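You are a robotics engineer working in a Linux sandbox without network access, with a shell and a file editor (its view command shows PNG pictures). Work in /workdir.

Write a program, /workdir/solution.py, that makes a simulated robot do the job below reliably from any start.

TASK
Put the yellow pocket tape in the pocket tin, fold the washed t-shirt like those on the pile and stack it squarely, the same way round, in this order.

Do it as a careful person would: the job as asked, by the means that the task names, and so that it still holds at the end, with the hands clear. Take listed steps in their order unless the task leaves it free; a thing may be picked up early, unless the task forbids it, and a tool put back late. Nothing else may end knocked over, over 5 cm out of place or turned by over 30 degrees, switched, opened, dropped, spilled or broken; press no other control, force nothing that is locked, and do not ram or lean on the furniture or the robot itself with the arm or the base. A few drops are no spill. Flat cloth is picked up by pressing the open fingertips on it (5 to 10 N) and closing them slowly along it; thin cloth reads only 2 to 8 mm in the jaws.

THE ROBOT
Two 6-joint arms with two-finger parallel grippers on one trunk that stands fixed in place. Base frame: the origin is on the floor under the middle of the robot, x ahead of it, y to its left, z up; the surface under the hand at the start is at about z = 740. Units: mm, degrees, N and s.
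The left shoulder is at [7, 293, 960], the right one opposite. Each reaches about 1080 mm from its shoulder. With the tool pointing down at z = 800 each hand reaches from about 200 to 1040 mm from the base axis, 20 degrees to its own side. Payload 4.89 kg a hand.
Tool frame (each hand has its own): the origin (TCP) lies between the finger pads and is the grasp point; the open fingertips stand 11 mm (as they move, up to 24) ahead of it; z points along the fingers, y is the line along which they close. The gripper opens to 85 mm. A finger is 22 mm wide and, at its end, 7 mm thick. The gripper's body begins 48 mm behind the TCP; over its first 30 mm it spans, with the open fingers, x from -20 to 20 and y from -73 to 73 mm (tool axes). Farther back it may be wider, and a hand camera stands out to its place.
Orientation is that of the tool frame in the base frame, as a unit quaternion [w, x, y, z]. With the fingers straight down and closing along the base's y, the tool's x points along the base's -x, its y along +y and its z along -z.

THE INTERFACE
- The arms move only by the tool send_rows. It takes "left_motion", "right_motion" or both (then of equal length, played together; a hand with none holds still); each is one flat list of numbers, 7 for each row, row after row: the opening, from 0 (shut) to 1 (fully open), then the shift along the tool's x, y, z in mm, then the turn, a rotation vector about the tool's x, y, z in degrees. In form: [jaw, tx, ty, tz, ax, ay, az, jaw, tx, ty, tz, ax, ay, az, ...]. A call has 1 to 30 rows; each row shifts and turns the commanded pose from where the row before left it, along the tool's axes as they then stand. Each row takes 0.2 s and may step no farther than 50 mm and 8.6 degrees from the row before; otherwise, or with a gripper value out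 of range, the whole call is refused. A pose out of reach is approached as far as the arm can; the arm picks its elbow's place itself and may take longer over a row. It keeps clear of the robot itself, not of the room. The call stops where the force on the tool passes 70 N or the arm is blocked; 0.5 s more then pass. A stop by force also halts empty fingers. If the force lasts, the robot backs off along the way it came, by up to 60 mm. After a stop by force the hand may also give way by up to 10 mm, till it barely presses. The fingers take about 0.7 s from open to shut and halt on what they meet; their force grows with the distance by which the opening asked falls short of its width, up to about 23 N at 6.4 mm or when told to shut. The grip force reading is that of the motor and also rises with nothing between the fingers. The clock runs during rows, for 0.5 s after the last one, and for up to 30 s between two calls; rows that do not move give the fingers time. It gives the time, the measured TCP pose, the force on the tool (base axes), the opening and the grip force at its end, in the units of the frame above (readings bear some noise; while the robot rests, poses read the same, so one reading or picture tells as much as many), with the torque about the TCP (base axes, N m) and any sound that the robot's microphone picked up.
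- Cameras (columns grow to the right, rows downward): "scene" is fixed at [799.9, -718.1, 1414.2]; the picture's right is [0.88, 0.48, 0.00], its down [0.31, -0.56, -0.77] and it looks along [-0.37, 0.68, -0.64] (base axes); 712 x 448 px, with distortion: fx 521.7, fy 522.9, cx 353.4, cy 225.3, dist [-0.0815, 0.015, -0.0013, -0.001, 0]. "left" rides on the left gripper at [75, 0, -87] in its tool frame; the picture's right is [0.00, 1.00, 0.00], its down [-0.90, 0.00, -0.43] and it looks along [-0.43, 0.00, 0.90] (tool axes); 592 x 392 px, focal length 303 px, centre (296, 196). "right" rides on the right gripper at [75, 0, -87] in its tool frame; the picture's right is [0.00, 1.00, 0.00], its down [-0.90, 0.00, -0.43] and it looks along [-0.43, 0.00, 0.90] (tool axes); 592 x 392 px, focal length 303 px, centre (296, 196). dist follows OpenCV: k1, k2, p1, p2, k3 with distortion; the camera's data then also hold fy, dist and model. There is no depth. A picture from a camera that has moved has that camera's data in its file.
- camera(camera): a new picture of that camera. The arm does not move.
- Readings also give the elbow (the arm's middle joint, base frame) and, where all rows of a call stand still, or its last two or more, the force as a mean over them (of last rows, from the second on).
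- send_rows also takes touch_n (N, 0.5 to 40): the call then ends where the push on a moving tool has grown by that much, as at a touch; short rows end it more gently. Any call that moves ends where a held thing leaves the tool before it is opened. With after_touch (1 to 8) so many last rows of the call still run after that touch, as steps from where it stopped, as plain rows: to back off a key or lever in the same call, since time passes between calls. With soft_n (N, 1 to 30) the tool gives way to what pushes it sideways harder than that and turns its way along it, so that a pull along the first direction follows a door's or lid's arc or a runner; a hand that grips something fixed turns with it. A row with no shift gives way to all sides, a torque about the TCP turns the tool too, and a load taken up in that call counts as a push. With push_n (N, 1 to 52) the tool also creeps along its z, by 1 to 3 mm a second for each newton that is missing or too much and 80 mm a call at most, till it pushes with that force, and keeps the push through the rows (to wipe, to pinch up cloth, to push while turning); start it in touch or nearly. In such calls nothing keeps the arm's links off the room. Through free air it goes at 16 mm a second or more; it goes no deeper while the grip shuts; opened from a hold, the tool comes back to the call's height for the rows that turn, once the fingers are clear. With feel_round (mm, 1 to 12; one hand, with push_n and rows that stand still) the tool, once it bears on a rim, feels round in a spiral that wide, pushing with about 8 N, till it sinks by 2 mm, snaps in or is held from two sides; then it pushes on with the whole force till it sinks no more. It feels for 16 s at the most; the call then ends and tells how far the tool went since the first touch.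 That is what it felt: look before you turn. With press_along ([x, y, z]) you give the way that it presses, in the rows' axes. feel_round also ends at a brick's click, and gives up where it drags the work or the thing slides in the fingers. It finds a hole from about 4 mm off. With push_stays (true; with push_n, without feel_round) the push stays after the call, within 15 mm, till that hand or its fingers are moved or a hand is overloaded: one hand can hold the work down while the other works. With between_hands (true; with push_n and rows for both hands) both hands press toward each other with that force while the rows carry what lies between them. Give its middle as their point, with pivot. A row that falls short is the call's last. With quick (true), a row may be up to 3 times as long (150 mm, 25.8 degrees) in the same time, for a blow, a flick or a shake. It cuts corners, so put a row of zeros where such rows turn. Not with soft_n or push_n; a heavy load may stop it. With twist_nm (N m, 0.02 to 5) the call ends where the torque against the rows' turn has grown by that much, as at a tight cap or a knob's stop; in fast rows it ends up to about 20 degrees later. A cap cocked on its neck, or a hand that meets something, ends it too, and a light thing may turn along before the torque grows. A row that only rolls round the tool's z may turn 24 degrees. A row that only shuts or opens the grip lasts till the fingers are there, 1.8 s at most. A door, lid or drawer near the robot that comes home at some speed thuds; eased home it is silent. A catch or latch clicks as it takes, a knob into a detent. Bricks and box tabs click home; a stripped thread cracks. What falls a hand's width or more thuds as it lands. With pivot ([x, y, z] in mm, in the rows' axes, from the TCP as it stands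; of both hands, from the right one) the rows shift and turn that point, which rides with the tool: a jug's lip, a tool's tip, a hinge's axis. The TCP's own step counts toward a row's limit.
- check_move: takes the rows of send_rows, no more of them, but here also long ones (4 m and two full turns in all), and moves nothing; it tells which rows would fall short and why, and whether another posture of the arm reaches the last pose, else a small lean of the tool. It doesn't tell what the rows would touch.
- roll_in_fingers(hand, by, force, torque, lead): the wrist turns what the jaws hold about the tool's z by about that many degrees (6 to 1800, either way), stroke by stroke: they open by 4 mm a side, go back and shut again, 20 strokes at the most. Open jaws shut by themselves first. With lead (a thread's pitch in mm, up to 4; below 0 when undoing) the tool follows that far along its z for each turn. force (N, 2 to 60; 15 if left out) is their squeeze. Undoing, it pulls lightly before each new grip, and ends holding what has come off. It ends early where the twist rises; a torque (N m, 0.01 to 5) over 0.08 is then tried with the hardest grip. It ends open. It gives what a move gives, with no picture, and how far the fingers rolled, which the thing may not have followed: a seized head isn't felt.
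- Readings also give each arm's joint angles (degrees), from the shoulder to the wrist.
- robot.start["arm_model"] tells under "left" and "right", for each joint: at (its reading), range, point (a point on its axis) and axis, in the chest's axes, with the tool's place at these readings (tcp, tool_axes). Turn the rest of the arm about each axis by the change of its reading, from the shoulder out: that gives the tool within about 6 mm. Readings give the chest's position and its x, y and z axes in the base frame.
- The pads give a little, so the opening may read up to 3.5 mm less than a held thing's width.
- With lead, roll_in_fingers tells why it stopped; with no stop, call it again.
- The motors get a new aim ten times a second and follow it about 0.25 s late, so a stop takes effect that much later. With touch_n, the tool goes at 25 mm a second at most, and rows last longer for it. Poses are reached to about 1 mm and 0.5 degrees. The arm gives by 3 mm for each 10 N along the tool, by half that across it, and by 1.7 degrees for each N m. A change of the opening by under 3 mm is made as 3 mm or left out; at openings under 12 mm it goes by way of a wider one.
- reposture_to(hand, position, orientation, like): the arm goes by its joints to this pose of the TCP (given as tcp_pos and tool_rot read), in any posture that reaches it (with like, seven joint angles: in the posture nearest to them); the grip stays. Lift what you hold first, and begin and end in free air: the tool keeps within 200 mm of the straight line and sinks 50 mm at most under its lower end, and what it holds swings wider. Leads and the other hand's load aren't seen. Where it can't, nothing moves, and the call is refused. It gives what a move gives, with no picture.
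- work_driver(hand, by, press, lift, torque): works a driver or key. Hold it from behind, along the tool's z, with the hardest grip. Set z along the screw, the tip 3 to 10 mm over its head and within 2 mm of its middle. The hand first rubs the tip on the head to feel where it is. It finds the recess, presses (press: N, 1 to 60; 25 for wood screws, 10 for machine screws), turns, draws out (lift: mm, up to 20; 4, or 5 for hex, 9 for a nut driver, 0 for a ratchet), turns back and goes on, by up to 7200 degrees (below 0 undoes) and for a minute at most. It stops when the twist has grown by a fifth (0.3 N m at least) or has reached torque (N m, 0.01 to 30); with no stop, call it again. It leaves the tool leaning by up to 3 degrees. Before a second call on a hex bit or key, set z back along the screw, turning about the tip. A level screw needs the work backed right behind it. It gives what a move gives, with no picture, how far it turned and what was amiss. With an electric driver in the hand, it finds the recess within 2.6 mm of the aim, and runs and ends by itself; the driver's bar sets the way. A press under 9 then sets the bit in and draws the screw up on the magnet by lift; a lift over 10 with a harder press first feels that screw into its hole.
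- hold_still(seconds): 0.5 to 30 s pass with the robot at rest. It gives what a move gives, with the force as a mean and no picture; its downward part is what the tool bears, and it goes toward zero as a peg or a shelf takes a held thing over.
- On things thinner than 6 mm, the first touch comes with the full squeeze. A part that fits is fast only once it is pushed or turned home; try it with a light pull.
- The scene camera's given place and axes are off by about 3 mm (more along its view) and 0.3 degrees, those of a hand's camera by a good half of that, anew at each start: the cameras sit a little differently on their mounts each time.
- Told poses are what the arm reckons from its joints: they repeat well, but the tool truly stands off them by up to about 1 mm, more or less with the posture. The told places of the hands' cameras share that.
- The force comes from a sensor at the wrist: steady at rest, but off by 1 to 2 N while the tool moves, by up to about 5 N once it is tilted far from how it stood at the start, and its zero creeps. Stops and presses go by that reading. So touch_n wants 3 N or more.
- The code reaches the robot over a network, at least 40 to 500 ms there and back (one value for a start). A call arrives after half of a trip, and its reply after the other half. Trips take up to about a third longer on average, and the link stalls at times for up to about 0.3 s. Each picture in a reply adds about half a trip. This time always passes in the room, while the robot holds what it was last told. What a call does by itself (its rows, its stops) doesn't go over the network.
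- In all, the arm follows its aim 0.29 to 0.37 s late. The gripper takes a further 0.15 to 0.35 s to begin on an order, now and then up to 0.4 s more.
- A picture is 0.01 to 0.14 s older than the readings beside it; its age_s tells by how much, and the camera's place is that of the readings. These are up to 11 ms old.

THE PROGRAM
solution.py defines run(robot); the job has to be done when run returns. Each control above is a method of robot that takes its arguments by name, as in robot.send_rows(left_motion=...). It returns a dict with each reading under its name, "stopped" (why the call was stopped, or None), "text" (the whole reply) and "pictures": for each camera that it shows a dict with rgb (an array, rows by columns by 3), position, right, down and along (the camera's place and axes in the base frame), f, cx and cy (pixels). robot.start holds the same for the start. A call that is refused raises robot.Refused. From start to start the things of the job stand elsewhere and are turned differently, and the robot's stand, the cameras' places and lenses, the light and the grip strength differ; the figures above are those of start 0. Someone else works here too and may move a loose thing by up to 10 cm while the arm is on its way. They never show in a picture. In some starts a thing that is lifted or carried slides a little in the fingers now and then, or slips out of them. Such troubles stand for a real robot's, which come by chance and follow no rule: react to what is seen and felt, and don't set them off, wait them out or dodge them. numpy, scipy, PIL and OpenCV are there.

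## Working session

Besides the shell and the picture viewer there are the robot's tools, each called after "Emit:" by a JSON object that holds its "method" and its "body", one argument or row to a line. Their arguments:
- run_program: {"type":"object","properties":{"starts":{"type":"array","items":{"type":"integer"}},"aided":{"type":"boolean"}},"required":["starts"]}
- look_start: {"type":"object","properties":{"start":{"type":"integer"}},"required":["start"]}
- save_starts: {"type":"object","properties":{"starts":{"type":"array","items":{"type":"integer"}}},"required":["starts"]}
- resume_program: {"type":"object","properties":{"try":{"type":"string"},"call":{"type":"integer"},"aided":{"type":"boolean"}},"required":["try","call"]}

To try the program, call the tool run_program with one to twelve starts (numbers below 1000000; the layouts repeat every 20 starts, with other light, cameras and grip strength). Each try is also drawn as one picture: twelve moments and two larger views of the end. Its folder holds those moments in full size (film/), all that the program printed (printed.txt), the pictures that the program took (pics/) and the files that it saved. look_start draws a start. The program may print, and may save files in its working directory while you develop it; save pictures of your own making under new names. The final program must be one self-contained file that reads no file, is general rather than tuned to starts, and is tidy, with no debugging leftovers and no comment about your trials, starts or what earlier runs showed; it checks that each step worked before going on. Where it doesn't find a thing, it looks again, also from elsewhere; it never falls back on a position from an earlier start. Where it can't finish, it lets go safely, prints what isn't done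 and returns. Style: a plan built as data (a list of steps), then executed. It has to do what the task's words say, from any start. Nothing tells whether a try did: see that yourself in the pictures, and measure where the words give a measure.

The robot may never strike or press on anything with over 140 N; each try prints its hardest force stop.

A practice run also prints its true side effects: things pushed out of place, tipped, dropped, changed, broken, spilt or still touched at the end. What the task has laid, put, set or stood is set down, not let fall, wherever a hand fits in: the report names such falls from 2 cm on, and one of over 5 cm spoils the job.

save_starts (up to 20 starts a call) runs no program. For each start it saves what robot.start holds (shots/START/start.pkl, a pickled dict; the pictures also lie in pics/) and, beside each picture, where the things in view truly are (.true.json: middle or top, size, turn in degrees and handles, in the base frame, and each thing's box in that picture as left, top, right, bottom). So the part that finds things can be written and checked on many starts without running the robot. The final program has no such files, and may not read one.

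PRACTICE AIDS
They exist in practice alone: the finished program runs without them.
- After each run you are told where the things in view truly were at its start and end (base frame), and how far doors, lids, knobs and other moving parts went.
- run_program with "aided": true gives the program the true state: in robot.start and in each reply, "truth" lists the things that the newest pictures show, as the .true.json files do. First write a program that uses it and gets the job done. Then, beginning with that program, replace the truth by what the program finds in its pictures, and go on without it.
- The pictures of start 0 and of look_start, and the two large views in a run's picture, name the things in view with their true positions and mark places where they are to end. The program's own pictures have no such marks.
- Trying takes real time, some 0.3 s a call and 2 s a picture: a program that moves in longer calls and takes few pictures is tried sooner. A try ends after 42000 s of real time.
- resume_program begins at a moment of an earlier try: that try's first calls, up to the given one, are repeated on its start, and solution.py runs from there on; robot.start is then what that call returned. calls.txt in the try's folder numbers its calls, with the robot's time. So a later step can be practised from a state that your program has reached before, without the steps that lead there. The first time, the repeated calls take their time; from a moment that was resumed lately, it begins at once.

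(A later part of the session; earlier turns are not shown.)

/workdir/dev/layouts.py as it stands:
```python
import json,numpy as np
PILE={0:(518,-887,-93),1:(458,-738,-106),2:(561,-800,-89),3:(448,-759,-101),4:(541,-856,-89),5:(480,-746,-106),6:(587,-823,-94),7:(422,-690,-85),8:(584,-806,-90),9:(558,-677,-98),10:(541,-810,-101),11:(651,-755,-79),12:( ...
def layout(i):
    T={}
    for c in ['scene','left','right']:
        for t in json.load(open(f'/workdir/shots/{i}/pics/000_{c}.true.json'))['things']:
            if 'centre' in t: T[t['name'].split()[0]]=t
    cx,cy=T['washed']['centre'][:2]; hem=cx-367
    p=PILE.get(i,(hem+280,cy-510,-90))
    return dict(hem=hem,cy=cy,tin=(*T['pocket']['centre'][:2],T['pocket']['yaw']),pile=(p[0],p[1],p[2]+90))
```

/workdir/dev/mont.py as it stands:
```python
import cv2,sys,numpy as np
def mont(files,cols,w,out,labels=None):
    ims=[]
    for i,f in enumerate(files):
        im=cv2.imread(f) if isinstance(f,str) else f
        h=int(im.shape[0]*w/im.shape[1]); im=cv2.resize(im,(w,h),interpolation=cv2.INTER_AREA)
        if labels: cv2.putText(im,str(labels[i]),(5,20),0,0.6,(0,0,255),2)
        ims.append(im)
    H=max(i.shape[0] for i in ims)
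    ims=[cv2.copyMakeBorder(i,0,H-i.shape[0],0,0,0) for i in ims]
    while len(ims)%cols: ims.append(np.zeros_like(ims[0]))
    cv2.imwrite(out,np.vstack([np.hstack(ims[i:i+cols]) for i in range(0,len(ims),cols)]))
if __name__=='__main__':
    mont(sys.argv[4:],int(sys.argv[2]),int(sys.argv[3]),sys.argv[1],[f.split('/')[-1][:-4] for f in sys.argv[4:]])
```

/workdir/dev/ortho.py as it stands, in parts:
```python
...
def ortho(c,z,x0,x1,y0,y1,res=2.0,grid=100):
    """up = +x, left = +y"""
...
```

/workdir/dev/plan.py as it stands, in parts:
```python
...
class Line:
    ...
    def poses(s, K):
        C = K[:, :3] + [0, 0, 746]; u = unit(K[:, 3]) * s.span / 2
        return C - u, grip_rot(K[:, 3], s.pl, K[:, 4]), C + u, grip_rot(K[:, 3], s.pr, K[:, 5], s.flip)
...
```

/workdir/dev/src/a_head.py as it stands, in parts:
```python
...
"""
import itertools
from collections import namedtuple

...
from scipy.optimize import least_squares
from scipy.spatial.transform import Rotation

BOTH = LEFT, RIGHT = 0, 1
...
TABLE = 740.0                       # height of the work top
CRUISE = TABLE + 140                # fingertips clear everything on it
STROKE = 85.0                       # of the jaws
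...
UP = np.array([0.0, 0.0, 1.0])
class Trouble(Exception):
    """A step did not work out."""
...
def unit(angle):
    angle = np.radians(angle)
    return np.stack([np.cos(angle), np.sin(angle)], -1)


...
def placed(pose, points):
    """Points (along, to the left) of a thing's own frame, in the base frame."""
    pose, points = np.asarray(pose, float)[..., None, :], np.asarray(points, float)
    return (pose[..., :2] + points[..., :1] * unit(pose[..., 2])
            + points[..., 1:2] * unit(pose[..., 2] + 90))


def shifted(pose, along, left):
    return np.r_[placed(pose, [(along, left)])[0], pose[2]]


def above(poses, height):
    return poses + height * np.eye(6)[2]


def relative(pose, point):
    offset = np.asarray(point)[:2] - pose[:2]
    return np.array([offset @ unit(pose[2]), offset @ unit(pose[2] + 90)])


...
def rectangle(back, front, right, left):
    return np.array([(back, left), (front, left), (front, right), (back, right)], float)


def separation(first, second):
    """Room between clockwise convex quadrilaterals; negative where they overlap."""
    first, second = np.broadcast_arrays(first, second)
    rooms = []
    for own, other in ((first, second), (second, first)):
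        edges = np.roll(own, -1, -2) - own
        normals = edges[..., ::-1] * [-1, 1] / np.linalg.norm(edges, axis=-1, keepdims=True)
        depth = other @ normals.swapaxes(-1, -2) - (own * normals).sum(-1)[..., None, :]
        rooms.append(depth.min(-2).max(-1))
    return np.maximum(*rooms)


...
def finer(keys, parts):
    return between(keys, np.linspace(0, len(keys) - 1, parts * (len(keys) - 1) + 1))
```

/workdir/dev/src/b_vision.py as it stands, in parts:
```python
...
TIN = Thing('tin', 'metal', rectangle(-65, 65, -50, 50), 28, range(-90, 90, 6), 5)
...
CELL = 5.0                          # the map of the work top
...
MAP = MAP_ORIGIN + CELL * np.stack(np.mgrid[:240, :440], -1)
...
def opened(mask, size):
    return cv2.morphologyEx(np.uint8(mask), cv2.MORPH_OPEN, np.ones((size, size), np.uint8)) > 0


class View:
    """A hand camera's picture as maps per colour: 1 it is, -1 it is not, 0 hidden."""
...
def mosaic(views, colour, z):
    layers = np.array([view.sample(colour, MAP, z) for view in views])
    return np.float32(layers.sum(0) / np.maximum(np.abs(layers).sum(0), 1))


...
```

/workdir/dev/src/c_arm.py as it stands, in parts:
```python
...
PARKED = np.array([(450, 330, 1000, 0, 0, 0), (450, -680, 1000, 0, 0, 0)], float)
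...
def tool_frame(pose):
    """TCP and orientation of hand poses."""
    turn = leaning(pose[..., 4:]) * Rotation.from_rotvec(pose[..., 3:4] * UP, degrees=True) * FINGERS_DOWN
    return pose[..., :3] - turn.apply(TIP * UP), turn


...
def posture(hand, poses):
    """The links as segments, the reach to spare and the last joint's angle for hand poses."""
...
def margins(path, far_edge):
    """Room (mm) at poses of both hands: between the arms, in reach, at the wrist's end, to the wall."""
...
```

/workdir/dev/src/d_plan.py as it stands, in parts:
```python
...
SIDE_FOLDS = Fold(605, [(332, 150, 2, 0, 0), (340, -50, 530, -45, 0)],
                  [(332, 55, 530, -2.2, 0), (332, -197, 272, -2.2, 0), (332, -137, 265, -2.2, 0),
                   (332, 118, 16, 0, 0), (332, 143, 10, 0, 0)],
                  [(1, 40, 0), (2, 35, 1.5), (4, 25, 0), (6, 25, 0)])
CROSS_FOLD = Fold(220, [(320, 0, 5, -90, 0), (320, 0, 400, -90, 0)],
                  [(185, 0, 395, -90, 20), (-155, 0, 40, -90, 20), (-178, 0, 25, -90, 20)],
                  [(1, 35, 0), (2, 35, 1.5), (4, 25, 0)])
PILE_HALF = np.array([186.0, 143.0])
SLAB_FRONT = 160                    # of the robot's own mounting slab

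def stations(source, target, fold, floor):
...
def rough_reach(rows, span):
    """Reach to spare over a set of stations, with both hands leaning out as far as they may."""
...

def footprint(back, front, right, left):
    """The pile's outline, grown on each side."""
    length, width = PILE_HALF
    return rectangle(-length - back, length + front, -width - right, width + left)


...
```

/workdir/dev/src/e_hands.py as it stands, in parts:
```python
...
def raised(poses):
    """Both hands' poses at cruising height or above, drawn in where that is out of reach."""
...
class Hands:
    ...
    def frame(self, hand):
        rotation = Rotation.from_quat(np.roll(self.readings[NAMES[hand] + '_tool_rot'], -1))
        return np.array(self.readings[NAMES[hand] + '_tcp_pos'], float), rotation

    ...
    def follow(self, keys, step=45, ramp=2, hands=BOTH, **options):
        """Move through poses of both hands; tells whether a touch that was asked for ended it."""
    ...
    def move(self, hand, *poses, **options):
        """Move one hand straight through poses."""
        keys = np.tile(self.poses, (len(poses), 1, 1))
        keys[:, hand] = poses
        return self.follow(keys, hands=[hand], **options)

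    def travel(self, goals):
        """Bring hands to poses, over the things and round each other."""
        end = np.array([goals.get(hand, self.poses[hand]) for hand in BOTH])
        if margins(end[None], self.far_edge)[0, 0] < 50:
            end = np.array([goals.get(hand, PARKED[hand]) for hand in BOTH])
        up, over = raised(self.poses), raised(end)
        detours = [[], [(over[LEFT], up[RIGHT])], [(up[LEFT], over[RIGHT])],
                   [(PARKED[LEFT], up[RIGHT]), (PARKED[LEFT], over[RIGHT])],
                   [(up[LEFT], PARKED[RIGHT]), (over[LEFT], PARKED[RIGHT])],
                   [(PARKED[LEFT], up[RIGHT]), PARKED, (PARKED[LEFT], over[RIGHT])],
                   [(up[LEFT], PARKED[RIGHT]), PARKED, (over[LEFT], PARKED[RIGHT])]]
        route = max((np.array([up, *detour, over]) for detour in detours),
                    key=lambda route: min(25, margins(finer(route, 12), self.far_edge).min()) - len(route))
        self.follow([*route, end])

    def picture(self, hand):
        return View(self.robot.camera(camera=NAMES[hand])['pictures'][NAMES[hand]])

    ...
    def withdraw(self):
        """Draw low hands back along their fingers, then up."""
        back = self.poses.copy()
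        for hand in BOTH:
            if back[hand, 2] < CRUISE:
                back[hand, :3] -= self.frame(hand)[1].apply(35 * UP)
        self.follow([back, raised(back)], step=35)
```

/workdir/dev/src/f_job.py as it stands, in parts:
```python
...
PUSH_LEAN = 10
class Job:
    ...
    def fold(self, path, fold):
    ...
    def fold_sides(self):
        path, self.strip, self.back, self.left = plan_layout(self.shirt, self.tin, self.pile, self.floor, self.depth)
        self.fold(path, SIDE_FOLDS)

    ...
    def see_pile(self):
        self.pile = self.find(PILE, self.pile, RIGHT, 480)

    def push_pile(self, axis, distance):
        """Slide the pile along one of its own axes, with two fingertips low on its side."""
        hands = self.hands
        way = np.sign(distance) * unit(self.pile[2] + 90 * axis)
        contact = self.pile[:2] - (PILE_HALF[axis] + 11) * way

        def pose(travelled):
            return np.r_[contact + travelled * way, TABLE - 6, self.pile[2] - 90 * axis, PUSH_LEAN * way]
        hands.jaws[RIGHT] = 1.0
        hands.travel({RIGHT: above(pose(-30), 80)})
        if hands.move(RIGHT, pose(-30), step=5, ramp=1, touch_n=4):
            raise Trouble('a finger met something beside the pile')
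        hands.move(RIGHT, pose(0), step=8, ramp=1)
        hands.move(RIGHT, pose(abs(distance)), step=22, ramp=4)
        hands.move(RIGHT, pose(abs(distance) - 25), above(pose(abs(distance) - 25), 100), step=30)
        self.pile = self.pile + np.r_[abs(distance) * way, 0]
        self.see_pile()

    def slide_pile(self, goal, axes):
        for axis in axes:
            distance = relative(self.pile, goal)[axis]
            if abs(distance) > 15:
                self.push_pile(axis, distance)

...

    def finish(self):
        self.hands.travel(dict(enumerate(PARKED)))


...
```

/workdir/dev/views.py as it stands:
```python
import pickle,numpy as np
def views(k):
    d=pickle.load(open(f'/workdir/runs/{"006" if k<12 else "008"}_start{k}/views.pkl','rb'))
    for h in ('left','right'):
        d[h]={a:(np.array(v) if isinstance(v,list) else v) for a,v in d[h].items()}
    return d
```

```bash
cd /workdir/dev/src; python3 - <<'E'
p='/workdir/dev/src/a_head.py'; s=open(p).read()
s=s.replace("import itertools\n","import functools\nimport itertools\n")
s=s.replace("    first, second = np.broadcast_arrays(first, second)\n","").replace("convex quadrilaterals","convex polygons")
s=s.replace("CRUISE = TABLE + 140 ","CRUISE = TABLE + 120 ")
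open(p,'w').write(s)

p='/workdir/dev/src/e_hands.py'; s=open(p).read()
i=s.index("        up, over = raised(self.poses), raised(end)"); j=s.index("    def picture")
s=s[:i]+'''        stops = np.array([self.poses, raised(self.poses), PARKED, raised(end), end])
        onward = [(0, 1), (1, 2, 3), (2, 3), (3, 4), (4,)]

        @functools.cache
        def route(at):
            """The cost and the keys of the best way on, with each hand at one of its stops."""
            ways = []
            for after in itertools.product(onward[at[LEFT]], onward[at[RIGHT]]):
                if after != at:
                    leg = np.array([stops[at, BOTH], stops[after, BOTH]])
                    tight = np.maximum(0, 25 - margins(finer(leg, 12), self.far_edge)[1:])
                    length = np.linalg.norm(leg[1] - leg[0], axis=1).max() + 5
                    cost, keys = route(after)
                    ways.append((cost + length * (1 + (tight ** 2).mean()), [leg[1], *keys]))
            return min(ways, key=lambda way: way[0], default=(0, []))
        self.follow(route((0, 0))[1])

'''+s[j:]
s=s.replace('''        """Draw low hands back along their fingers, then up."""''','''        """Draw low hands back along their fingers, then up a little."""''')
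s=s.replace('''        back = self.poses.copy()
        for hand in BOTH:
            if back[hand, 2] < CRUISE:
                back[hand, :3] -= self.frame(hand)[1].apply(35 * UP)
        self.follow([back, raised(back)], step=35)
''','''        back = self.poses.copy()
        low = back[:, 2:3] < CRUISE
        back[:, :3] -= low * tool_frame(back)[1].apply(35 * UP)
        self.follow([back, above(back, 25 * low)], step=30)
''')
open(p,'w').write(s)

p='/workdir/dev/src/f_job.py'; s=open(p).read()
i=s.index("    def push_pile"); j=s.index("    def finish")
s=s[:i]+'''    def slide_pile(self, goal, lean):
        """Push the pile sideways to a place, with two fingertips low on its side."""
        hands = self.hands
        ready, start, end, away = push_poses(self.pile, goal, lean)
        hands.jaws[RIGHT] = 1.0
        hands.travel({RIGHT: above(ready, 95)})
        hands.move(RIGHT, above(ready, 20), step=20)
        if hands.move(RIGHT, ready, step=5, ramp=1, touch_n=4):
            raise Trouble('a finger met something beside the pile')
        hands.move(RIGHT, start, step=8, ramp=1)
        hands.move(RIGHT, end, step=22, ramp=4)
        hands.move(RIGHT, away, above(away, 100), step=30)
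        self.pile = np.r_[goal[:2], self.pile[2]]
        self.see_pile()

    def fetch_pile(self):
        self.see_pile()
        self.home = self.pile
        if np.linalg.norm(relative(self.pile, self.spot)) > 20:
            self.slide_pile(self.spot, 0)

    def return_pile(self):
        if np.linalg.norm(relative(self.pile, self.home)) > 20:
            self.slide_pile(self.home, PUSH_LEAN)
        if np.linalg.norm(relative(self.pile, self.home)) > 35:
            raise Trouble('the pile is not back in its place')

'''+s[j:]
s=s.replace("path, self.strip, self.back, self.left = ","path, self.strip, self.spot = ")
open(p,'w').write(s)

p='/workdir/dev/src/d_plan.py'; s=open(p).read()
i=s.index("def footprint")
s=s[:i]+'''def push_poses(pile, goal, lean):
    """The right hand's poses for a push through the pile's middle: ready, in touch, at the end, away."""
    along, left = relative(pile, goal)
    inward = np.sign(left) * unit(pile[2] + 90)
    offset = np.clip(-PILE_HALF[1] * along / max(abs(left), 1), -70, 70) * PUSH_SHARE
    contact = shifted(pile, offset, 0)[:2] - (PILE_HALF[1] + 11) * inward
    spots = contact + np.outer([0, 0, 1, 1], goal[:2] - pile[:2]) - np.outer([24, 0, 0, 24], inward)
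    return [np.r_[spot, TABLE - 6, pile[2] - 90, lean * inward] for spot in spots]


def swept_by(pile, goal):
    """The area that the pile and the pushing fingers pass over."""
    length, width = PILE_HALF
    corners = placed([pile, goal], rectangle(-length, length + 15, -width, width)).reshape(-1, 2)
    return corners[ConvexHull(corners).vertices[::-1]]


def plan_layout(shirt, tin, pile, floor, depth):
    """The side folds, where they lay the shirt, and where the pile has to stand for the cross fold."""
    near, far = depth
    tin = placed(tin, TIN.outline)
    grid = np.stack(np.meshgrid(np.arange(near + 130, far - 130, 12), np.arange(-500, 500, 20),
                                np.arange(-110, -14, 5)), -1).reshape(-1, 3)
    strips = np.c_[placed(grid, [(-340, 0)])[:, 0], grid[:, 2]]
    areas = placed(strips, rectangle(-5, 700, -145, 145))
    rooms = np.min([separation(areas, tin), areas[..., 0].min(1) - near + 15, far + 15 - areas[..., 0].max(1),
                    rough_reach(stations(shirt, strips, SIDE_FOLDS, TABLE)[1], SIDE_FOLDS.span),
                    rough_reach(stations(strips, pile, CROSS_FOLD, floor)[0], CROSS_FOLD.span)], 0)
    strips, areas, rooms = strips[rooms > 5], areas[rooms > 5], rooms[rooms > 5]
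    options = []
    for left, skew in [(0, 0), *itertools.product(range(40, 760, 20), range(-24, 25, 4))]:
        spot = shifted(pile, -left * np.tan(np.radians(skew)), left)
        swept = swept_by(pile, spot)
        room = min(45, rough_reach(stations(shirt, spot, CROSS_FOLD, floor)[1], CROSS_FOLD.span))
        if left:
            room = min(room, swept[:, 0].min() - max(near - 70, SLAB_FRONT), separation(swept, tin) - 40,
                       10 + posture(RIGHT, np.array(push_poses(pile, spot, 0)))[1].min())
        if room > 5 and len(strips):
            clear = separation(areas, swept)
            score = (np.minimum(room, np.minimum(rooms, clear)) + 0.02 * np.minimum(rooms, 100)
                     - 0.015 * left - 0.02 * skew ** 2)
            options += [(score[i], strips[i], spot) for i in np.argsort(-score)[:150] if clear[i] > 12]
    tried, best = [], (3, None)
    for _, strip, spot in sorted(options, key=lambda option: -option[0]):
        mark = np.r_[placed(strip, [(0, 0), (680, 0)]).ravel(), spot[:2]]
        if any(np.abs(mark - other).max() < 70 for other in tried):
            continue
        tried.append(mark)
        sides, room = plan_fold(shirt, strip, SIDE_FOLDS, TABLE, far)
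        if room > best[0]:
            room = min(room, plan_fold(strip, spot, CROSS_FOLD, floor, far)[1])
        if room > best[0]:
            best = room, (sides, strip, spot)
        if best[0] > 18 or len(tried) == 10:
            break
    if best[1] is None:
        raise Trouble('there is no room within reach of both hands to fold the shirt')
    return best[1]


'''
s=s.replace("SLAB_FRONT = 160 ","PUSH_SHARE = 0.85\nSLAB_FRONT = 160 ")
open(p,'w').write(s)
p='/workdir/dev/src/a_head.py'; s=open(p).read()
s=s.replace("from scipy.spatial.transform","from scipy.spatial import ConvexHull\nfrom scipy.spatial.transform")
open(p,'w').write(s)
E
cd ..; cat > test_plan.py <<'E'
import sys,pickle,time
exec(''.join(open(f'/workdir/dev/src/{f}.py').read() for f in ('a_head','b_vision','c_arm','d_plan')))
from layouts import layout
np.set_printoptions(linewidth=200,suppress=True)
_pf=plan_fold; N=[0]
def plan_fold(*a):
    N[0]+=1; return _pf(*a)
for k in map(int,sys.argv[1:]):
    L=layout(k); t0=time.time(); N[0]=0
    shirt=np.array([L['hem'],L['cy'],0.]); pile=np.array(L['pile'],float); far=L['hem']+752
    try: sides,strip,spot=plan_layout(shirt,np.array(L['tin'],float),pile,800,(L['hem']-38,far))
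    except Trouble as e: print(k,e,N); continue
    t=time.time()-t0; n=N[0]
    cross,m=plan_fold(strip,spot,CROSS_FOLD,800,far); r=relative(pile,spot)
    print(k,'strip',np.round(placed(strip,[(340,0)])[0]),strip[2],'left %.0f skew %.0f'%(r[1],np.degrees(np.arctan2(-r[0],r[1]))),'spot',np.round(spot),'t %.0f n %d'%(t,n))
    for P in (sides,cross):
        print('    m',np.round(margins(P,far).min(0)),'yaw',np.round(P[0,:,3]),np.round(P[-1,:,3]),'lean',[tuple(int(v) for v in r) for r in np.round(np.linalg.norm(P[::4,:,4:],axis=-1))],flush=True)
E
export OMP_NUM_THREADS=1; (python3 test_plan.py 0 1 2 3 4 5 6 7 8 9 > o0.txt 2>&1 &  python3 test_plan.py 10 11 12 13 14 15 16 17 18 19 > o1.txt 2>&1; wait); cat o0.txt o1.txt
```

```text
0 there is no room within reach of both hands to fold the shirt [20]
1 strip [798. 120.] -90.0 left 320 skew 12 spot [ 481. -412.  -16.] t 9 n 4
    m [ 75.  25. 191.  57.  22. 205.  61.] yaw [-0.  0.] [-90. -90.] lean [(0, 1), (9, 13), (22, 24), (10, 11), (4, 4), (0, 1), (0, 3)]
    m [ 25.  25. 113.  83.  25. 130. 310.] yaw [-0.  0.] [74. 74.] lean [(0, 3), (27, 13), (52, 7), (21, 7), (17, 5)]
2 strip [836. 220.] -90.0 left 380 skew -0 spot [ 554. -420.    1.] t 12 n 4
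    m [ 36.  25. 166.  77.  25. 176.  98.] yaw [-0. -0.] [-90. -90.] lean [(1, 5), (11, 21), (29, 37), (13, 18), (5, 12), (1, 14), (6, 19)]
    m [ 25.  25.  59.  97.  25.  50. 317.] yaw [ 0. -0.] [91. 91.] lean [(1, 12), (31, 33), (53, 20), (21, 23), (18, 23)]
3 strip [750. 280.] -85.0 left 340 skew 4 spot [ 490. -421.  -11.] t 17 n 6
    m [ 75.  25. 152. 133.  21. 184.  93.] yaw [ 0. -0.] [-85. -85.] lean [(0, 1), (5, 14), (14, 32), (6, 17), (2, 11), (0, 8), (0, 13)]
    m [ 25.  25.  94. 134.  25.  99. 355.] yaw [5. 5.] [79. 79.] lean [(0, 5), (20, 27), (51, 13), (19, 11), (13, 5)]
4 strip [ 694. -180.] -35.0 left 340 skew 12 spot [ 463. -517.    1.] t 7 n 2
    m [ 24.  27. 390. 523.  25. 397. 130.] yaw [ 0. -0.] [-35. -35.] lean [(19, 21), (6, 37), (18, 39), (19, 27), (19, 22), (19, 20), (19, 23)]
    m [ 22.  24. 220. 357.  49.  58. 449.] yaw [-125.   55.] [-87.  91.] lean [(1, 4), (13, 0), (53, 1), (7, 10), (12, 11)]
5 strip [798. 240.] -90.0 left 440 skew 4 spot [ 572. -315.  -16.] t 6 n 2
    m [ 75.  25. 155.  57.  25. 174.  73.] yaw [-0.  0.] [-90. -90.] lean [(0, 1), (9, 16), (24, 31), (11, 16), (4, 9), (0, 7), (0, 12)]
    m [ 56.  25. 147.  83.  25. 228. 290.] yaw [0. 0.] [74. 74.] lean [(0, 8), (23, 29), (49, 11), (21, 15), (20, 10)]
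6 strip [848. 180.] -90.0 left 460 skew 4 spot [ 587. -362.   -4.] t 6 n 2
    m [ 36.  25. 179.  68.  25. 187.  86.] yaw [0. 0.] [-90. -90.] lean [(1, 5), (12, 21), (31, 36), (14, 18), (6, 12), (2, 13), (7, 19)]
    m [ 25.  25.  88.  95.  25. 134. 297.] yaw [ 0. -0.] [86. 86.] lean [(5, 6), (34, 28), (53, 15), (21, 20), (21, 17)]
7 strip [786.  20.] -90.0 left 220 skew 0 spot [ 403. -471.    5.] t 40 n 16
    m [ 77.  25. 223.  69.  22. 234.  69.] yaw [ 0. -0.] [-90. -90.] lean [(0, 0), (8, 13), (21, 19), (9, 9), (4, 3), (0, 0), (0, 0)]
    m [ 20.  19.  25.  76.  37.  90. 321.] yaw [-180.    0.] [-83.  95.] lean [(4, 3), (29, 3), (35, 0), (31, 24), (36, 28)]
8 strip [850. 160.] -95.0 left 420 skew -0 spot [ 584. -386.    0.] t 5 n 2
    m [ 24.  25. 185. 100.  20. 146. 153.] yaw [0. 0.] [-95. -95.] lean [(25, 16), (5, 29), (43, 35), (30, 40), (27, 20), (26, 15), (28, 17)]
    m [ 25.  19.  66. 147.  25.  93. 340.] yaw [-5. -5.] [90. 90.] lean [(8, 8), (36, 28), (54, 16), (22, 21), (21, 21)]
9 strip [814. 180.] -95.0 left 320 skew 4 spot [ 580. -357.   -8.] t 5 n 2
    m [ 51.  25. 170. 123.  22. 121. 181.] yaw [ 0. -0.] [-95. -95.] lean [(2, 29), (14, 29), (36, 37), (18, 38), (8, 32), (2, 25), (6, 25)]
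    m [ 25.  24. 108. 166.  25. 174. 360.] yaw [-5. -5.] [82. 82.] lean [(0, 1), (30, 24), (53, 9), (21, 18), (20, 12)]
10 strip [824. 220.] -95.0 left 500 skew 4 spot [ 602. -313.  -11.] t 5 n 2
    m [ 35.  25. 150.  67.  21. 152. 123.] yaw [-0.  0.] [-95. -95.] lean [(2, 5), (13, 20), (32, 30), (15, 14), (7, 7), (4, 6), (9, 10)]
    m [ 44.  24. 132. 107.  25. 189. 301.] yaw [-5. -5.] [79. 79.] lean [(0, 13), (30, 33), (51, 20), (21, 23), (20, 18)]
11 strip [ 720. -180.] -35.0 left 240 skew 20 spot [ 519. -536.   11.] t 27 n 13
    m [ 25.  25. 407. 588.  12. 401. 160.] yaw [-0. -0.] [-35. -35.] lean [(8, 34), (3, 43), (5, 47), (6, 38), (6, 34), (8, 30), (8, 29)]
    m [ 24.  25. 213. 372.  80. 132. 436.] yaw [-125. -125.] [-79. -79.] lean [(7, 0), (17, 1), (59, 6), (10, 19), (11, 20)]
12 strip [824. 220.] -90.0 left 460 skew -0 spot [ 457. -347.    3.] t 48 n 16
    m [ 24.  25. 160.  84.  25. 172. 109.] yaw [-0. -0.] [-90. -90.] lean [(9, 10), (10, 21), (28, 35), (11, 14), (4, 11), (7, 14), (8, 18)]
    m [ 24.  24.  58. 103.  25.  37. 347.] yaw [ 0. -0.] [95. 93.] lean [(2, 9), (23, 31), (25, 13), (14, 19), (17, 14)]
13 strip [838. 100.] -90.0 left 160 skew 4 spot [ 508. -448.   -3.] t 10 n 4
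    m [ 52.  25. 200. 124.  22. 182. 145.] yaw [ 0. -0.] [-90. -90.] lean [(0, 29), (11, 29), (28, 40), (13, 30), (5, 28), (0, 29), (4, 29)]
    m [ 24.  24.  68. 161.  25.  62. 380.] yaw [-0.  0.] [87. 87.] lean [(8, 8), (36, 18), (54, 14), (12, 16), (7, 6)]
14 strip [ 694. -140.] -40.0 left 280 skew 4 spot [ 477. -509.    4.] t 6 n 2
    m [ 25.  44. 377. 557.  25. 380. 131.] yaw [-0. -0.] [-40. -40.] lean [(1, 17), (1, 28), (1, 39), (1, 26), (1, 21), (1, 18), (1, 21)]
    m [ 23.  20. 201. 344.  41.  45. 441.] yaw [-130.   50.] [-85.  94.] lean [(2, 5), (14, 3), (53, 8), (5, 11), (10, 11)]
15 strip [860. 140.] -90.0 left 220 skew -0 spot [ 471. -430.    6.] t 13 n 4
    m [ 75.  25. 190.  59.  24. 190.  79.] yaw [0. 0.] [-90. -90.] lean [(0, 16), (12, 19), (32, 38), (15, 22), (7, 17), (4, 19), (9, 23)]
    m [ 23.  19.  23.  66.  25.  72. 313.] yaw [-172.    0.] [-83.  96.] lean [(10, 10), (34, 30), (38, 16), (18, 2), (23, 7)]
16 strip [838. 180.] -95.0 left 320 skew 0 spot [ 566. -380.   -6.] t 4 n 2
    m [ 33.  25. 162. 107.  24. 164. 167.] yaw [ 0. -0.] [-95. -95.] lean [(2, 22), (7, 31), (33, 30), (7, 6), (2, 7), (6, 19), (11, 21)]
    m [ 34.  24.  91. 150.  25. 123. 370.] yaw [-5. -5.] [84. 84.] lean [(4, 6), (33, 28), (54, 14), (21, 19), (20, 15)]
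17 strip [778. 320.] -85.0 left 660 skew 12 spot [ 661. -249.  -13.] t 11 n 6
    m [ 18.  25. 172. 202.  24. 143. 149.] yaw [ 0. -0.] [-85. -85.] lean [(26, 14), (13, 31), (31, 44), (22, 28), (21, 24), (25, 21), (25, 25)]
    m [ 78.  25. 164. 206.  24. 232. 296.] yaw [5. 5.] [77. 77.] lean [(0, 22), (29, 38), (55, 18), (21, 29), (20, 30)]
18 strip [850. 200.] -95.0 left 420 skew 12 spot [ 513. -357.    1.] t 16 n 6
    m [ 31.  25. 159. 100.  24. 143. 163.] yaw [0. 0.] [-95. -95.] lean [(4, 22), (15, 27), (36, 39), (18, 24), (11, 21), (9, 21), (14, 24)]
    m [ 25.  25.  55. 142.  25.  52. 381.] yaw [-5. -5.] [91. 91.] lean [(5, 14), (31, 32), (41, 17), (20, 23), (15, 21)]
19 strip [812.  60.] -85.0 left 380 skew 0 spot [ 470. -472.   21.] t 35 n 20
    m [ 36.  25. 231. 121.  22. 238.  83.] yaw [ 0. -0.] [-85. -85.] lean [(0, 5), (8, 20), (20, 29), (9, 14), (3, 8), (0, 6), (0, 10)]
    m [ 20.  18.  25. 104.  25.  31. 348.] yaw [-175.    5.] [-75. 110.] lean [(5, 3), (29, 7), (32, 0), (11, 7), (16, 13)]
```

```bash
cd /workdir/dev; cat > t.py <<'E'
exec(''.join(open(f'/workdir/dev/src/{f}.py').read() for f in ('a_head','b_vision','c_arm','d_plan')))
from layouts import layout
np.set_printoptions(linewidth=200,suppress=True,precision=0)
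for k in (0,17,12,4):
  L=layout(k); x=L['hem']+332; y=L['cy']+150
  print(k,x,y)
  for pl in (-28,-24,-20,-15,-10,0,10,20,28):
    out=[]
    for pr in (-10,0,10,20,28):
        P=np.array([[[x-302.5,y,742+dz,0,pl,0],[x+302.5,y,742+dz,0,pr,0]] for dz in (0,40)],float)
        m=margins(P,L['hem']+752); out.append('%4.0f/%4.0f r%4.0f'%(m[0,0],m[1,0],m[0,4]))
    print('  ',pl,out)
E
python3 t.py
```

```text
0 570.0 -190.0
   -28 ['  17/  -4 r  34', '  61/  43 r  82', '  86/  71 r 126', '  96/  84 r 166', '  96/  86 r 192']
   -24 ['   6/ -14 r  34', '  47/  28 r  82', '  70/  55 r 126', '  82/  69 r 166', '  83/  73 r 192']
   -20 ['  -4/ -22 r  34', '  33/  15 r  82', '  56/  40 r 126', '  67/  54 r 166', '  68/  57 r 192']
   -15 [' -13/ -27 r  34', '  19/   2 r  82', '  39/  24 r 126', '  49/  36 r 166', '  50/  39 r 192']
   -10 [' -19/ -29 r  34', '   7/  -9 r  82', '  25/  10 r 126', '  34/  20 r 166', '  35/  23 r 192']
   0 [' -22/ -31 r  34', '  -8/ -20 r  82', '   4/ -10 r 126', '  10/  -3 r 166', '  11/  -2 r 192']
   10 [' -22/ -26 r  34', ' -13/ -23 r  82', '  -7/ -17 r 126', '  -3/ -14 r 166', '  -3/ -14 r 192']
   20 [' -19/ -20 r  34', ' -12/ -22 r  82', '  -9/ -18 r 126', '  -7/ -16 r 166', '  -7/ -15 r 192']
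   28 [' -15/ -17 r  34', ' -10/ -18 r  82', '  -7/ -17 r 126', '  -6/ -16 r 166', '  -6/ -16 r 192']
17 670.0 -190.0
   -28 [' -47/ -51 r -63', ' -49/ -53 r -16', '  12/  -3 r  29', '  53/  38 r  69', '  64/  51 r  95']
   -24 [' -56/ -55 r -63', ' -58/ -57 r -16', '  -3/ -19 r  29', '  38/  25 r  69', '  52/  41 r  95']
   -20 [' -60/ -54 r -63', ' -62/ -54 r -16', ' -15/ -32 r  29', '  26/  11 r  69', '  39/  26 r  95']
   -15 [' -52/ -45 r -63', ' -53/ -44 r -16', ' -22/ -41 r  29', '  15/  -3 r  69', '  27/  12 r  95']
   -10 [' -40/ -35 r -63', ' -40/ -37 r -16', ' -22/ -38 r  29', '   8/  -9 r  69', '  19/   4 r  95']
   0 [' -32/ -31 r -63', ' -33/ -33 r -16', ' -28/ -35 r  29', '  -7/ -21 r  69', '   1/ -13 r  95']
   10 [' -28/ -27 r -63', ' -29/ -29 r -16', ' -27/ -35 r  29', ' -14/ -25 r  69', '  -8/ -21 r  95']
   20 [' -27/ -24 r -63', ' -27/ -25 r -16', ' -22/ -31 r  29', ' -13/ -23 r  69', '  -9/ -21 r  95']
   28 [' -26/ -21 r -63', ' -27/ -22 r -16', ' -17/ -27 r  29', '  -9/ -19 r  69', '  -6/ -18 r  95']
12 620.0 -140.0
   -28 [' -30/ -33 r -28', '   6/ -12 r  19', '  59/  42 r  63', '  84/  71 r 101', '  91/  80 r 128']
   -24 [' -29/ -29 r -28', '  -1/ -18 r  19', '  48/  31 r  63', '  72/  58 r 101', '  79/  67 r 128']
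   -20 [' -22/ -20 r -28', '  -3/ -18 r  19', '  41/  22 r  63', '  63/  47 r 101', '  69/  56 r 128']
   -15 [' -10/  -5 r -28', '   1/ -11 r  19', '  34/  18 r  63', '  52/  39 r 101', '  57/  46 r 128']
   -10 ['  -6/   0 r -28', '   1/  -7 r  19', '  26/  13 r  63', '  42/  29 r 101', '  46/  35 r 128']
   0 ['   3/   6 r -28', '   3/  -3 r  19', '  18/   8 r  63', '  29/  17 r 101', '  31/  20 r 128']
   10 ['  10/  12 r -28', '   7/   4 r  19', '  19/  10 r  63', '  25/  15 r 101', '  26/  17 r 128']
   20 ['  15/  18 r -28', '  14/  12 r  19', '  24/  14 r  63', '  27/  18 r 101', '  28/  20 r 128']
   28 ['  19/  23 r -28', '  21/  17 r  19', '  29/  19 r  63', '  33/  22 r 101', '  33/  23 r 128']
4 670.0 -140.0
   -28 [' -17/ -20 r -76', ' -19/ -23 r -29', '   7/  -2 r  15', '  51/  41 r  54', '  66/  56 r  80']
   -24 [' -25/ -24 r -76', ' -27/ -27 r -29', '  -7/ -15 r  15', '  36/  26 r  54', '  51/  42 r  80']
   -20 [' -30/ -26 r -76', ' -32/ -28 r -29', ' -17/ -24 r  15', '  24/  12 r  54', '  38/  28 r  80']
   -15 [' -28/ -23 r -76', ' -31/ -24 r -29', ' -23/ -29 r  15', '  13/  -1 r  54', '  26/  14 r  80']
   -10 [' -20/ -14 r -76', ' -22/ -15 r -29', ' -20/ -27 r  15', '   8/  -6 r  54', '  19/   6 r  80']
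   0 ['  -2/   1 r -76', '  -3/  -1 r -29', '  -6/ -11 r  15', '   9/  -0 r  54', '  16/   6 r  80']
   10 ['   4/   7 r -76', '   3/   5 r -29', '  -1/  -3 r  15', '  11/   3 r  54', '  15/   6 r  80']
   20 ['   9/  12 r -76', '   8/  10 r -29', '   7/   4 r  15', '  17/   8 r  54', '  20/  11 r  80']
   28 ['  13/  17 r -76', '  11/  15 r -29', '  14/   9 r  15', '  24/  13 r  54', '  26/  16 r  80']
```

```bash
cd /workdir/dev; cat > t.py <<'E'
exec(''.join(open(f'/workdir/dev/src/{f}.py').read() for f in ('a_head','b_vision','c_arm','d_plan')))
from layouts import layout
np.set_printoptions(linewidth=200,suppress=True,precision=0)
_pf=plan_fold
def plan_fold(s,t,f,fl,far):
    P,m=_pf(s,t,f,fl,far); M=margins(P,far); i=np.unravel_index(M.argmin(),M.shape)
    print(f.span,t if f.span<300 else np.r_[placed(t,[(340,0)])[0],t[2]],'min',round(m),i,P[0,:,4:].ravel(),P[i[0]].ravel())
    return P,m
k=0
L=layout(k); print(L)
shirt=np.array([L['hem'],L['cy'],0.]); pile=np.array(L['pile'],float); far=L['hem']+752
plan_layout(shirt,np.array(L['tin'],float),pile,800,(L['hem']-38,far))
E
python3 t.py 2>&1 | tail -40
```

```text
{'hem': 238.0, 'cy': -340.0, 'tin': (586.0, 75.0, 32.0), 'pile': (518, -887, -3)}
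605 [366. 480. -90.] min 16 (np.int64(1), np.int64(0)) [-11.   0.   7.   0.] [ 275. -181.  874.  -11.   -8.    1.  869. -299.  874.  -11.    9.    0.]
220 [ 511. -466.   -3.] min -9 (np.int64(0), np.int64(4)) [4. 0. 7. 0.] [476. 500. 745.   0.   4.   0. 256. 500. 745.   0.   7.   0.]
605 [366. 480. -90.] min 16 (np.int64(1), np.int64(0)) [-11.   0.   7.   0.] [ 275. -181.  874.  -11.   -8.    1.  869. -299.  874.  -11.    9.    0.]
220 [ 544. -388.   -3.] min -10 (np.int64(0), np.int64(4)) [2. 0. 6. 0.] [476. 500. 745.   0.   2.   0. 256. 500. 745.  -0.   6.   0.]
605 [366. 480. -90.] min 16 (np.int64(1), np.int64(0)) [-11.   0.   7.   0.] [ 275. -181.  874.  -11.   -8.    1.  869. -299.  874.  -11.    9.    0.]
220 [ 548. -308.   -3.] min -9 (np.int64(0), np.int64(4)) [-5. -0.  7.  0.] [476. 500. 745.  -0.  -5.  -0. 256. 500. 745.   0.   7.   0.]
605 [366. 480. -90.] min 16 (np.int64(1), np.int64(0)) [-11.   0.   7.   0.] [ 275. -181.  874.  -11.   -8.    1.  869. -299.  874.  -11.    9.    0.]
220 [ 474. -384.   -3.] min -10 (np.int64(0), np.int64(4)) [-6. -0.  6.  0.] [476. 500. 745.  -0.  -6.  -0. 256. 500. 745.  -0.   6.   0.]
605 [366. 480. -90.] min 16 (np.int64(1), np.int64(0)) [-11.   0.   7.   0.] [ 275. -181.  874.  -11.   -8.    1.  869. -299.  874.  -11.    9.    0.]
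220 [ 622. -352.   -3.] min -8 (np.int64(0), np.int64(4)) [6. 0. 8. 0.] [476. 500. 745.   0.   6.   0. 256. 500. 745.  -0.   8.   0.]
605 [366. 480. -90.] min 16 (np.int64(1), np.int64(0)) [-11.   0.   7.   0.] [ 275. -181.  874.  -11.   -8.    1.  869. -299.  874.  -11.    9.    0.]
220 [ 553. -228.   -3.] min -9 (np.int64(0), np.int64(4)) [-14.  -0.   7.   0.] [476. 500. 745.  -0. -14.  -0. 256. 500. 745.   0.   7.   0.]
605 [366. 480. -90.] min 16 (np.int64(1), np.int64(0)) [-11.   0.   7.   0.] [ 275. -181.  874.  -11.   -8.    1.  869. -299.  874.  -11.    9.    0.]
220 [ 467. -304.   -3.] min -9 (np.int64(0), np.int64(4)) [-14.  -0.   7.   0.] [476. 500. 745.   0. -14.  -0. 256. 500. 745.  -0.   7.   0.]
605 [366. 480. -90.] min 16 (np.int64(1), np.int64(0)) [-11.   0.   7.   0.] [ 275. -181.  874.  -11.   -8.    1.  869. -299.  874.  -11.    9.    0.]
220 [ 434. -522.   -3.] min -9 (np.int64(0), np.int64(4)) [-8. -0.  7.  0.] [476. 500. 745.   0.  -8.  -0. 256. 500. 745.  -0.   7.   0.]
605 [366. 480. -90.] min 16 (np.int64(1), np.int64(0)) [-11.   0.   7.   0.] [ 275. -181.  874.  -11.   -8.    1.  869. -299.  874.  -11.    9.    0.]
220 [ 637. -272.   -3.] min -10 (np.int64(0), np.int64(4)) [1. 0. 6. 0.] [476. 500. 745.  -0.   1.   0. 256. 500. 745.  -0.   6.   0.]
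605 [366. 480. -90.] min 16 (np.int64(1), np.int64(0)) [-11.   0.   7.   0.] [ 275. -181.  874.  -11.   -8.    1.  869. -299.  874.  -11.    9.    0.]
220 [ 460. -223.   -3.] min -9 (np.int64(0), np.int64(4)) [-8. -0.  7.  0.] [476. 500. 745.   0.  -8.  -0. 256. 500. 745.  -0.   7.   0.]
Traceback (most recent call last):
  File "/workdir/dev/t.py", line 12, in <module>
    plan_layout(shirt,np.array(L['tin'],float),pile,800,(L['hem']-38,far))
    ~~~~~~~~~~~^^^^^^^^^^^^^^^^^^^^^^^^^^^^^^^^^^^^^^^^^^^^^^^^^^^^^^^^^^^
  File "<string>", line 482, in plan_layout
Trouble: there is no room within reach of both hands to fold the shirt
```

```bash
cd /workdir/dev; cat > t.py <<'E'
import pickle
exec(''.join(open(f'/workdir/dev/src/{f}.py').read() for f in ('a_head','b_vision','c_arm','d_plan')))
from layouts import layout
from views import views
from mont import mont
import ortho as O
ims=[]
for k in (0,3,17):
    d=views(k); a,_=O.ortho(d['left'],740,100,1200,-1300,900,3.5); b,_=O.ortho(d['right'],740,100,1200,-1300,900,3.5)
    ims.append(np.maximum(a,b))
for k in range(20):
    d=views(k); L=layout(k); V=[View(d['left']),View(d['right'])]
    top=opened(mosaic(V,'top',TABLE)>0.5,5); cols=MAP[0,top.sum(0)*CELL>150,1]; print(k,L['cy'],cols.min()-L['cy'],cols.max()-L['cy'])
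mont(ims,1,800,'a.png')
E
python3 t.py
```

```text
0 -340.0 -860.0 740.0
1 -190.0 -855.0 740.0
2 -240.0 -860.0 730.0
3 -190.0 -850.0 735.0
4 -290.0 -855.0 735.0
5 -190.0 -850.0 740.0
6 -240.0 -855.0 735.0
7 -190.0 -855.0 730.0
8 -290.0 -865.0 735.0
9 -140.0 -855.0 735.0
10 -240.0 -860.0 735.0
11 -190.0 -855.0 730.0
12 -290.0 -860.0 735.0
13 -140.0 -850.0 735.0
14 -240.0 -855.0 735.0
15 -140.0 -855.0 735.0
16 -190.0 -855.0 740.0
17 -340.0 -855.0 735.0
18 -190.0 -855.0 735.0
19 -240.0 -850.0 735.0
```

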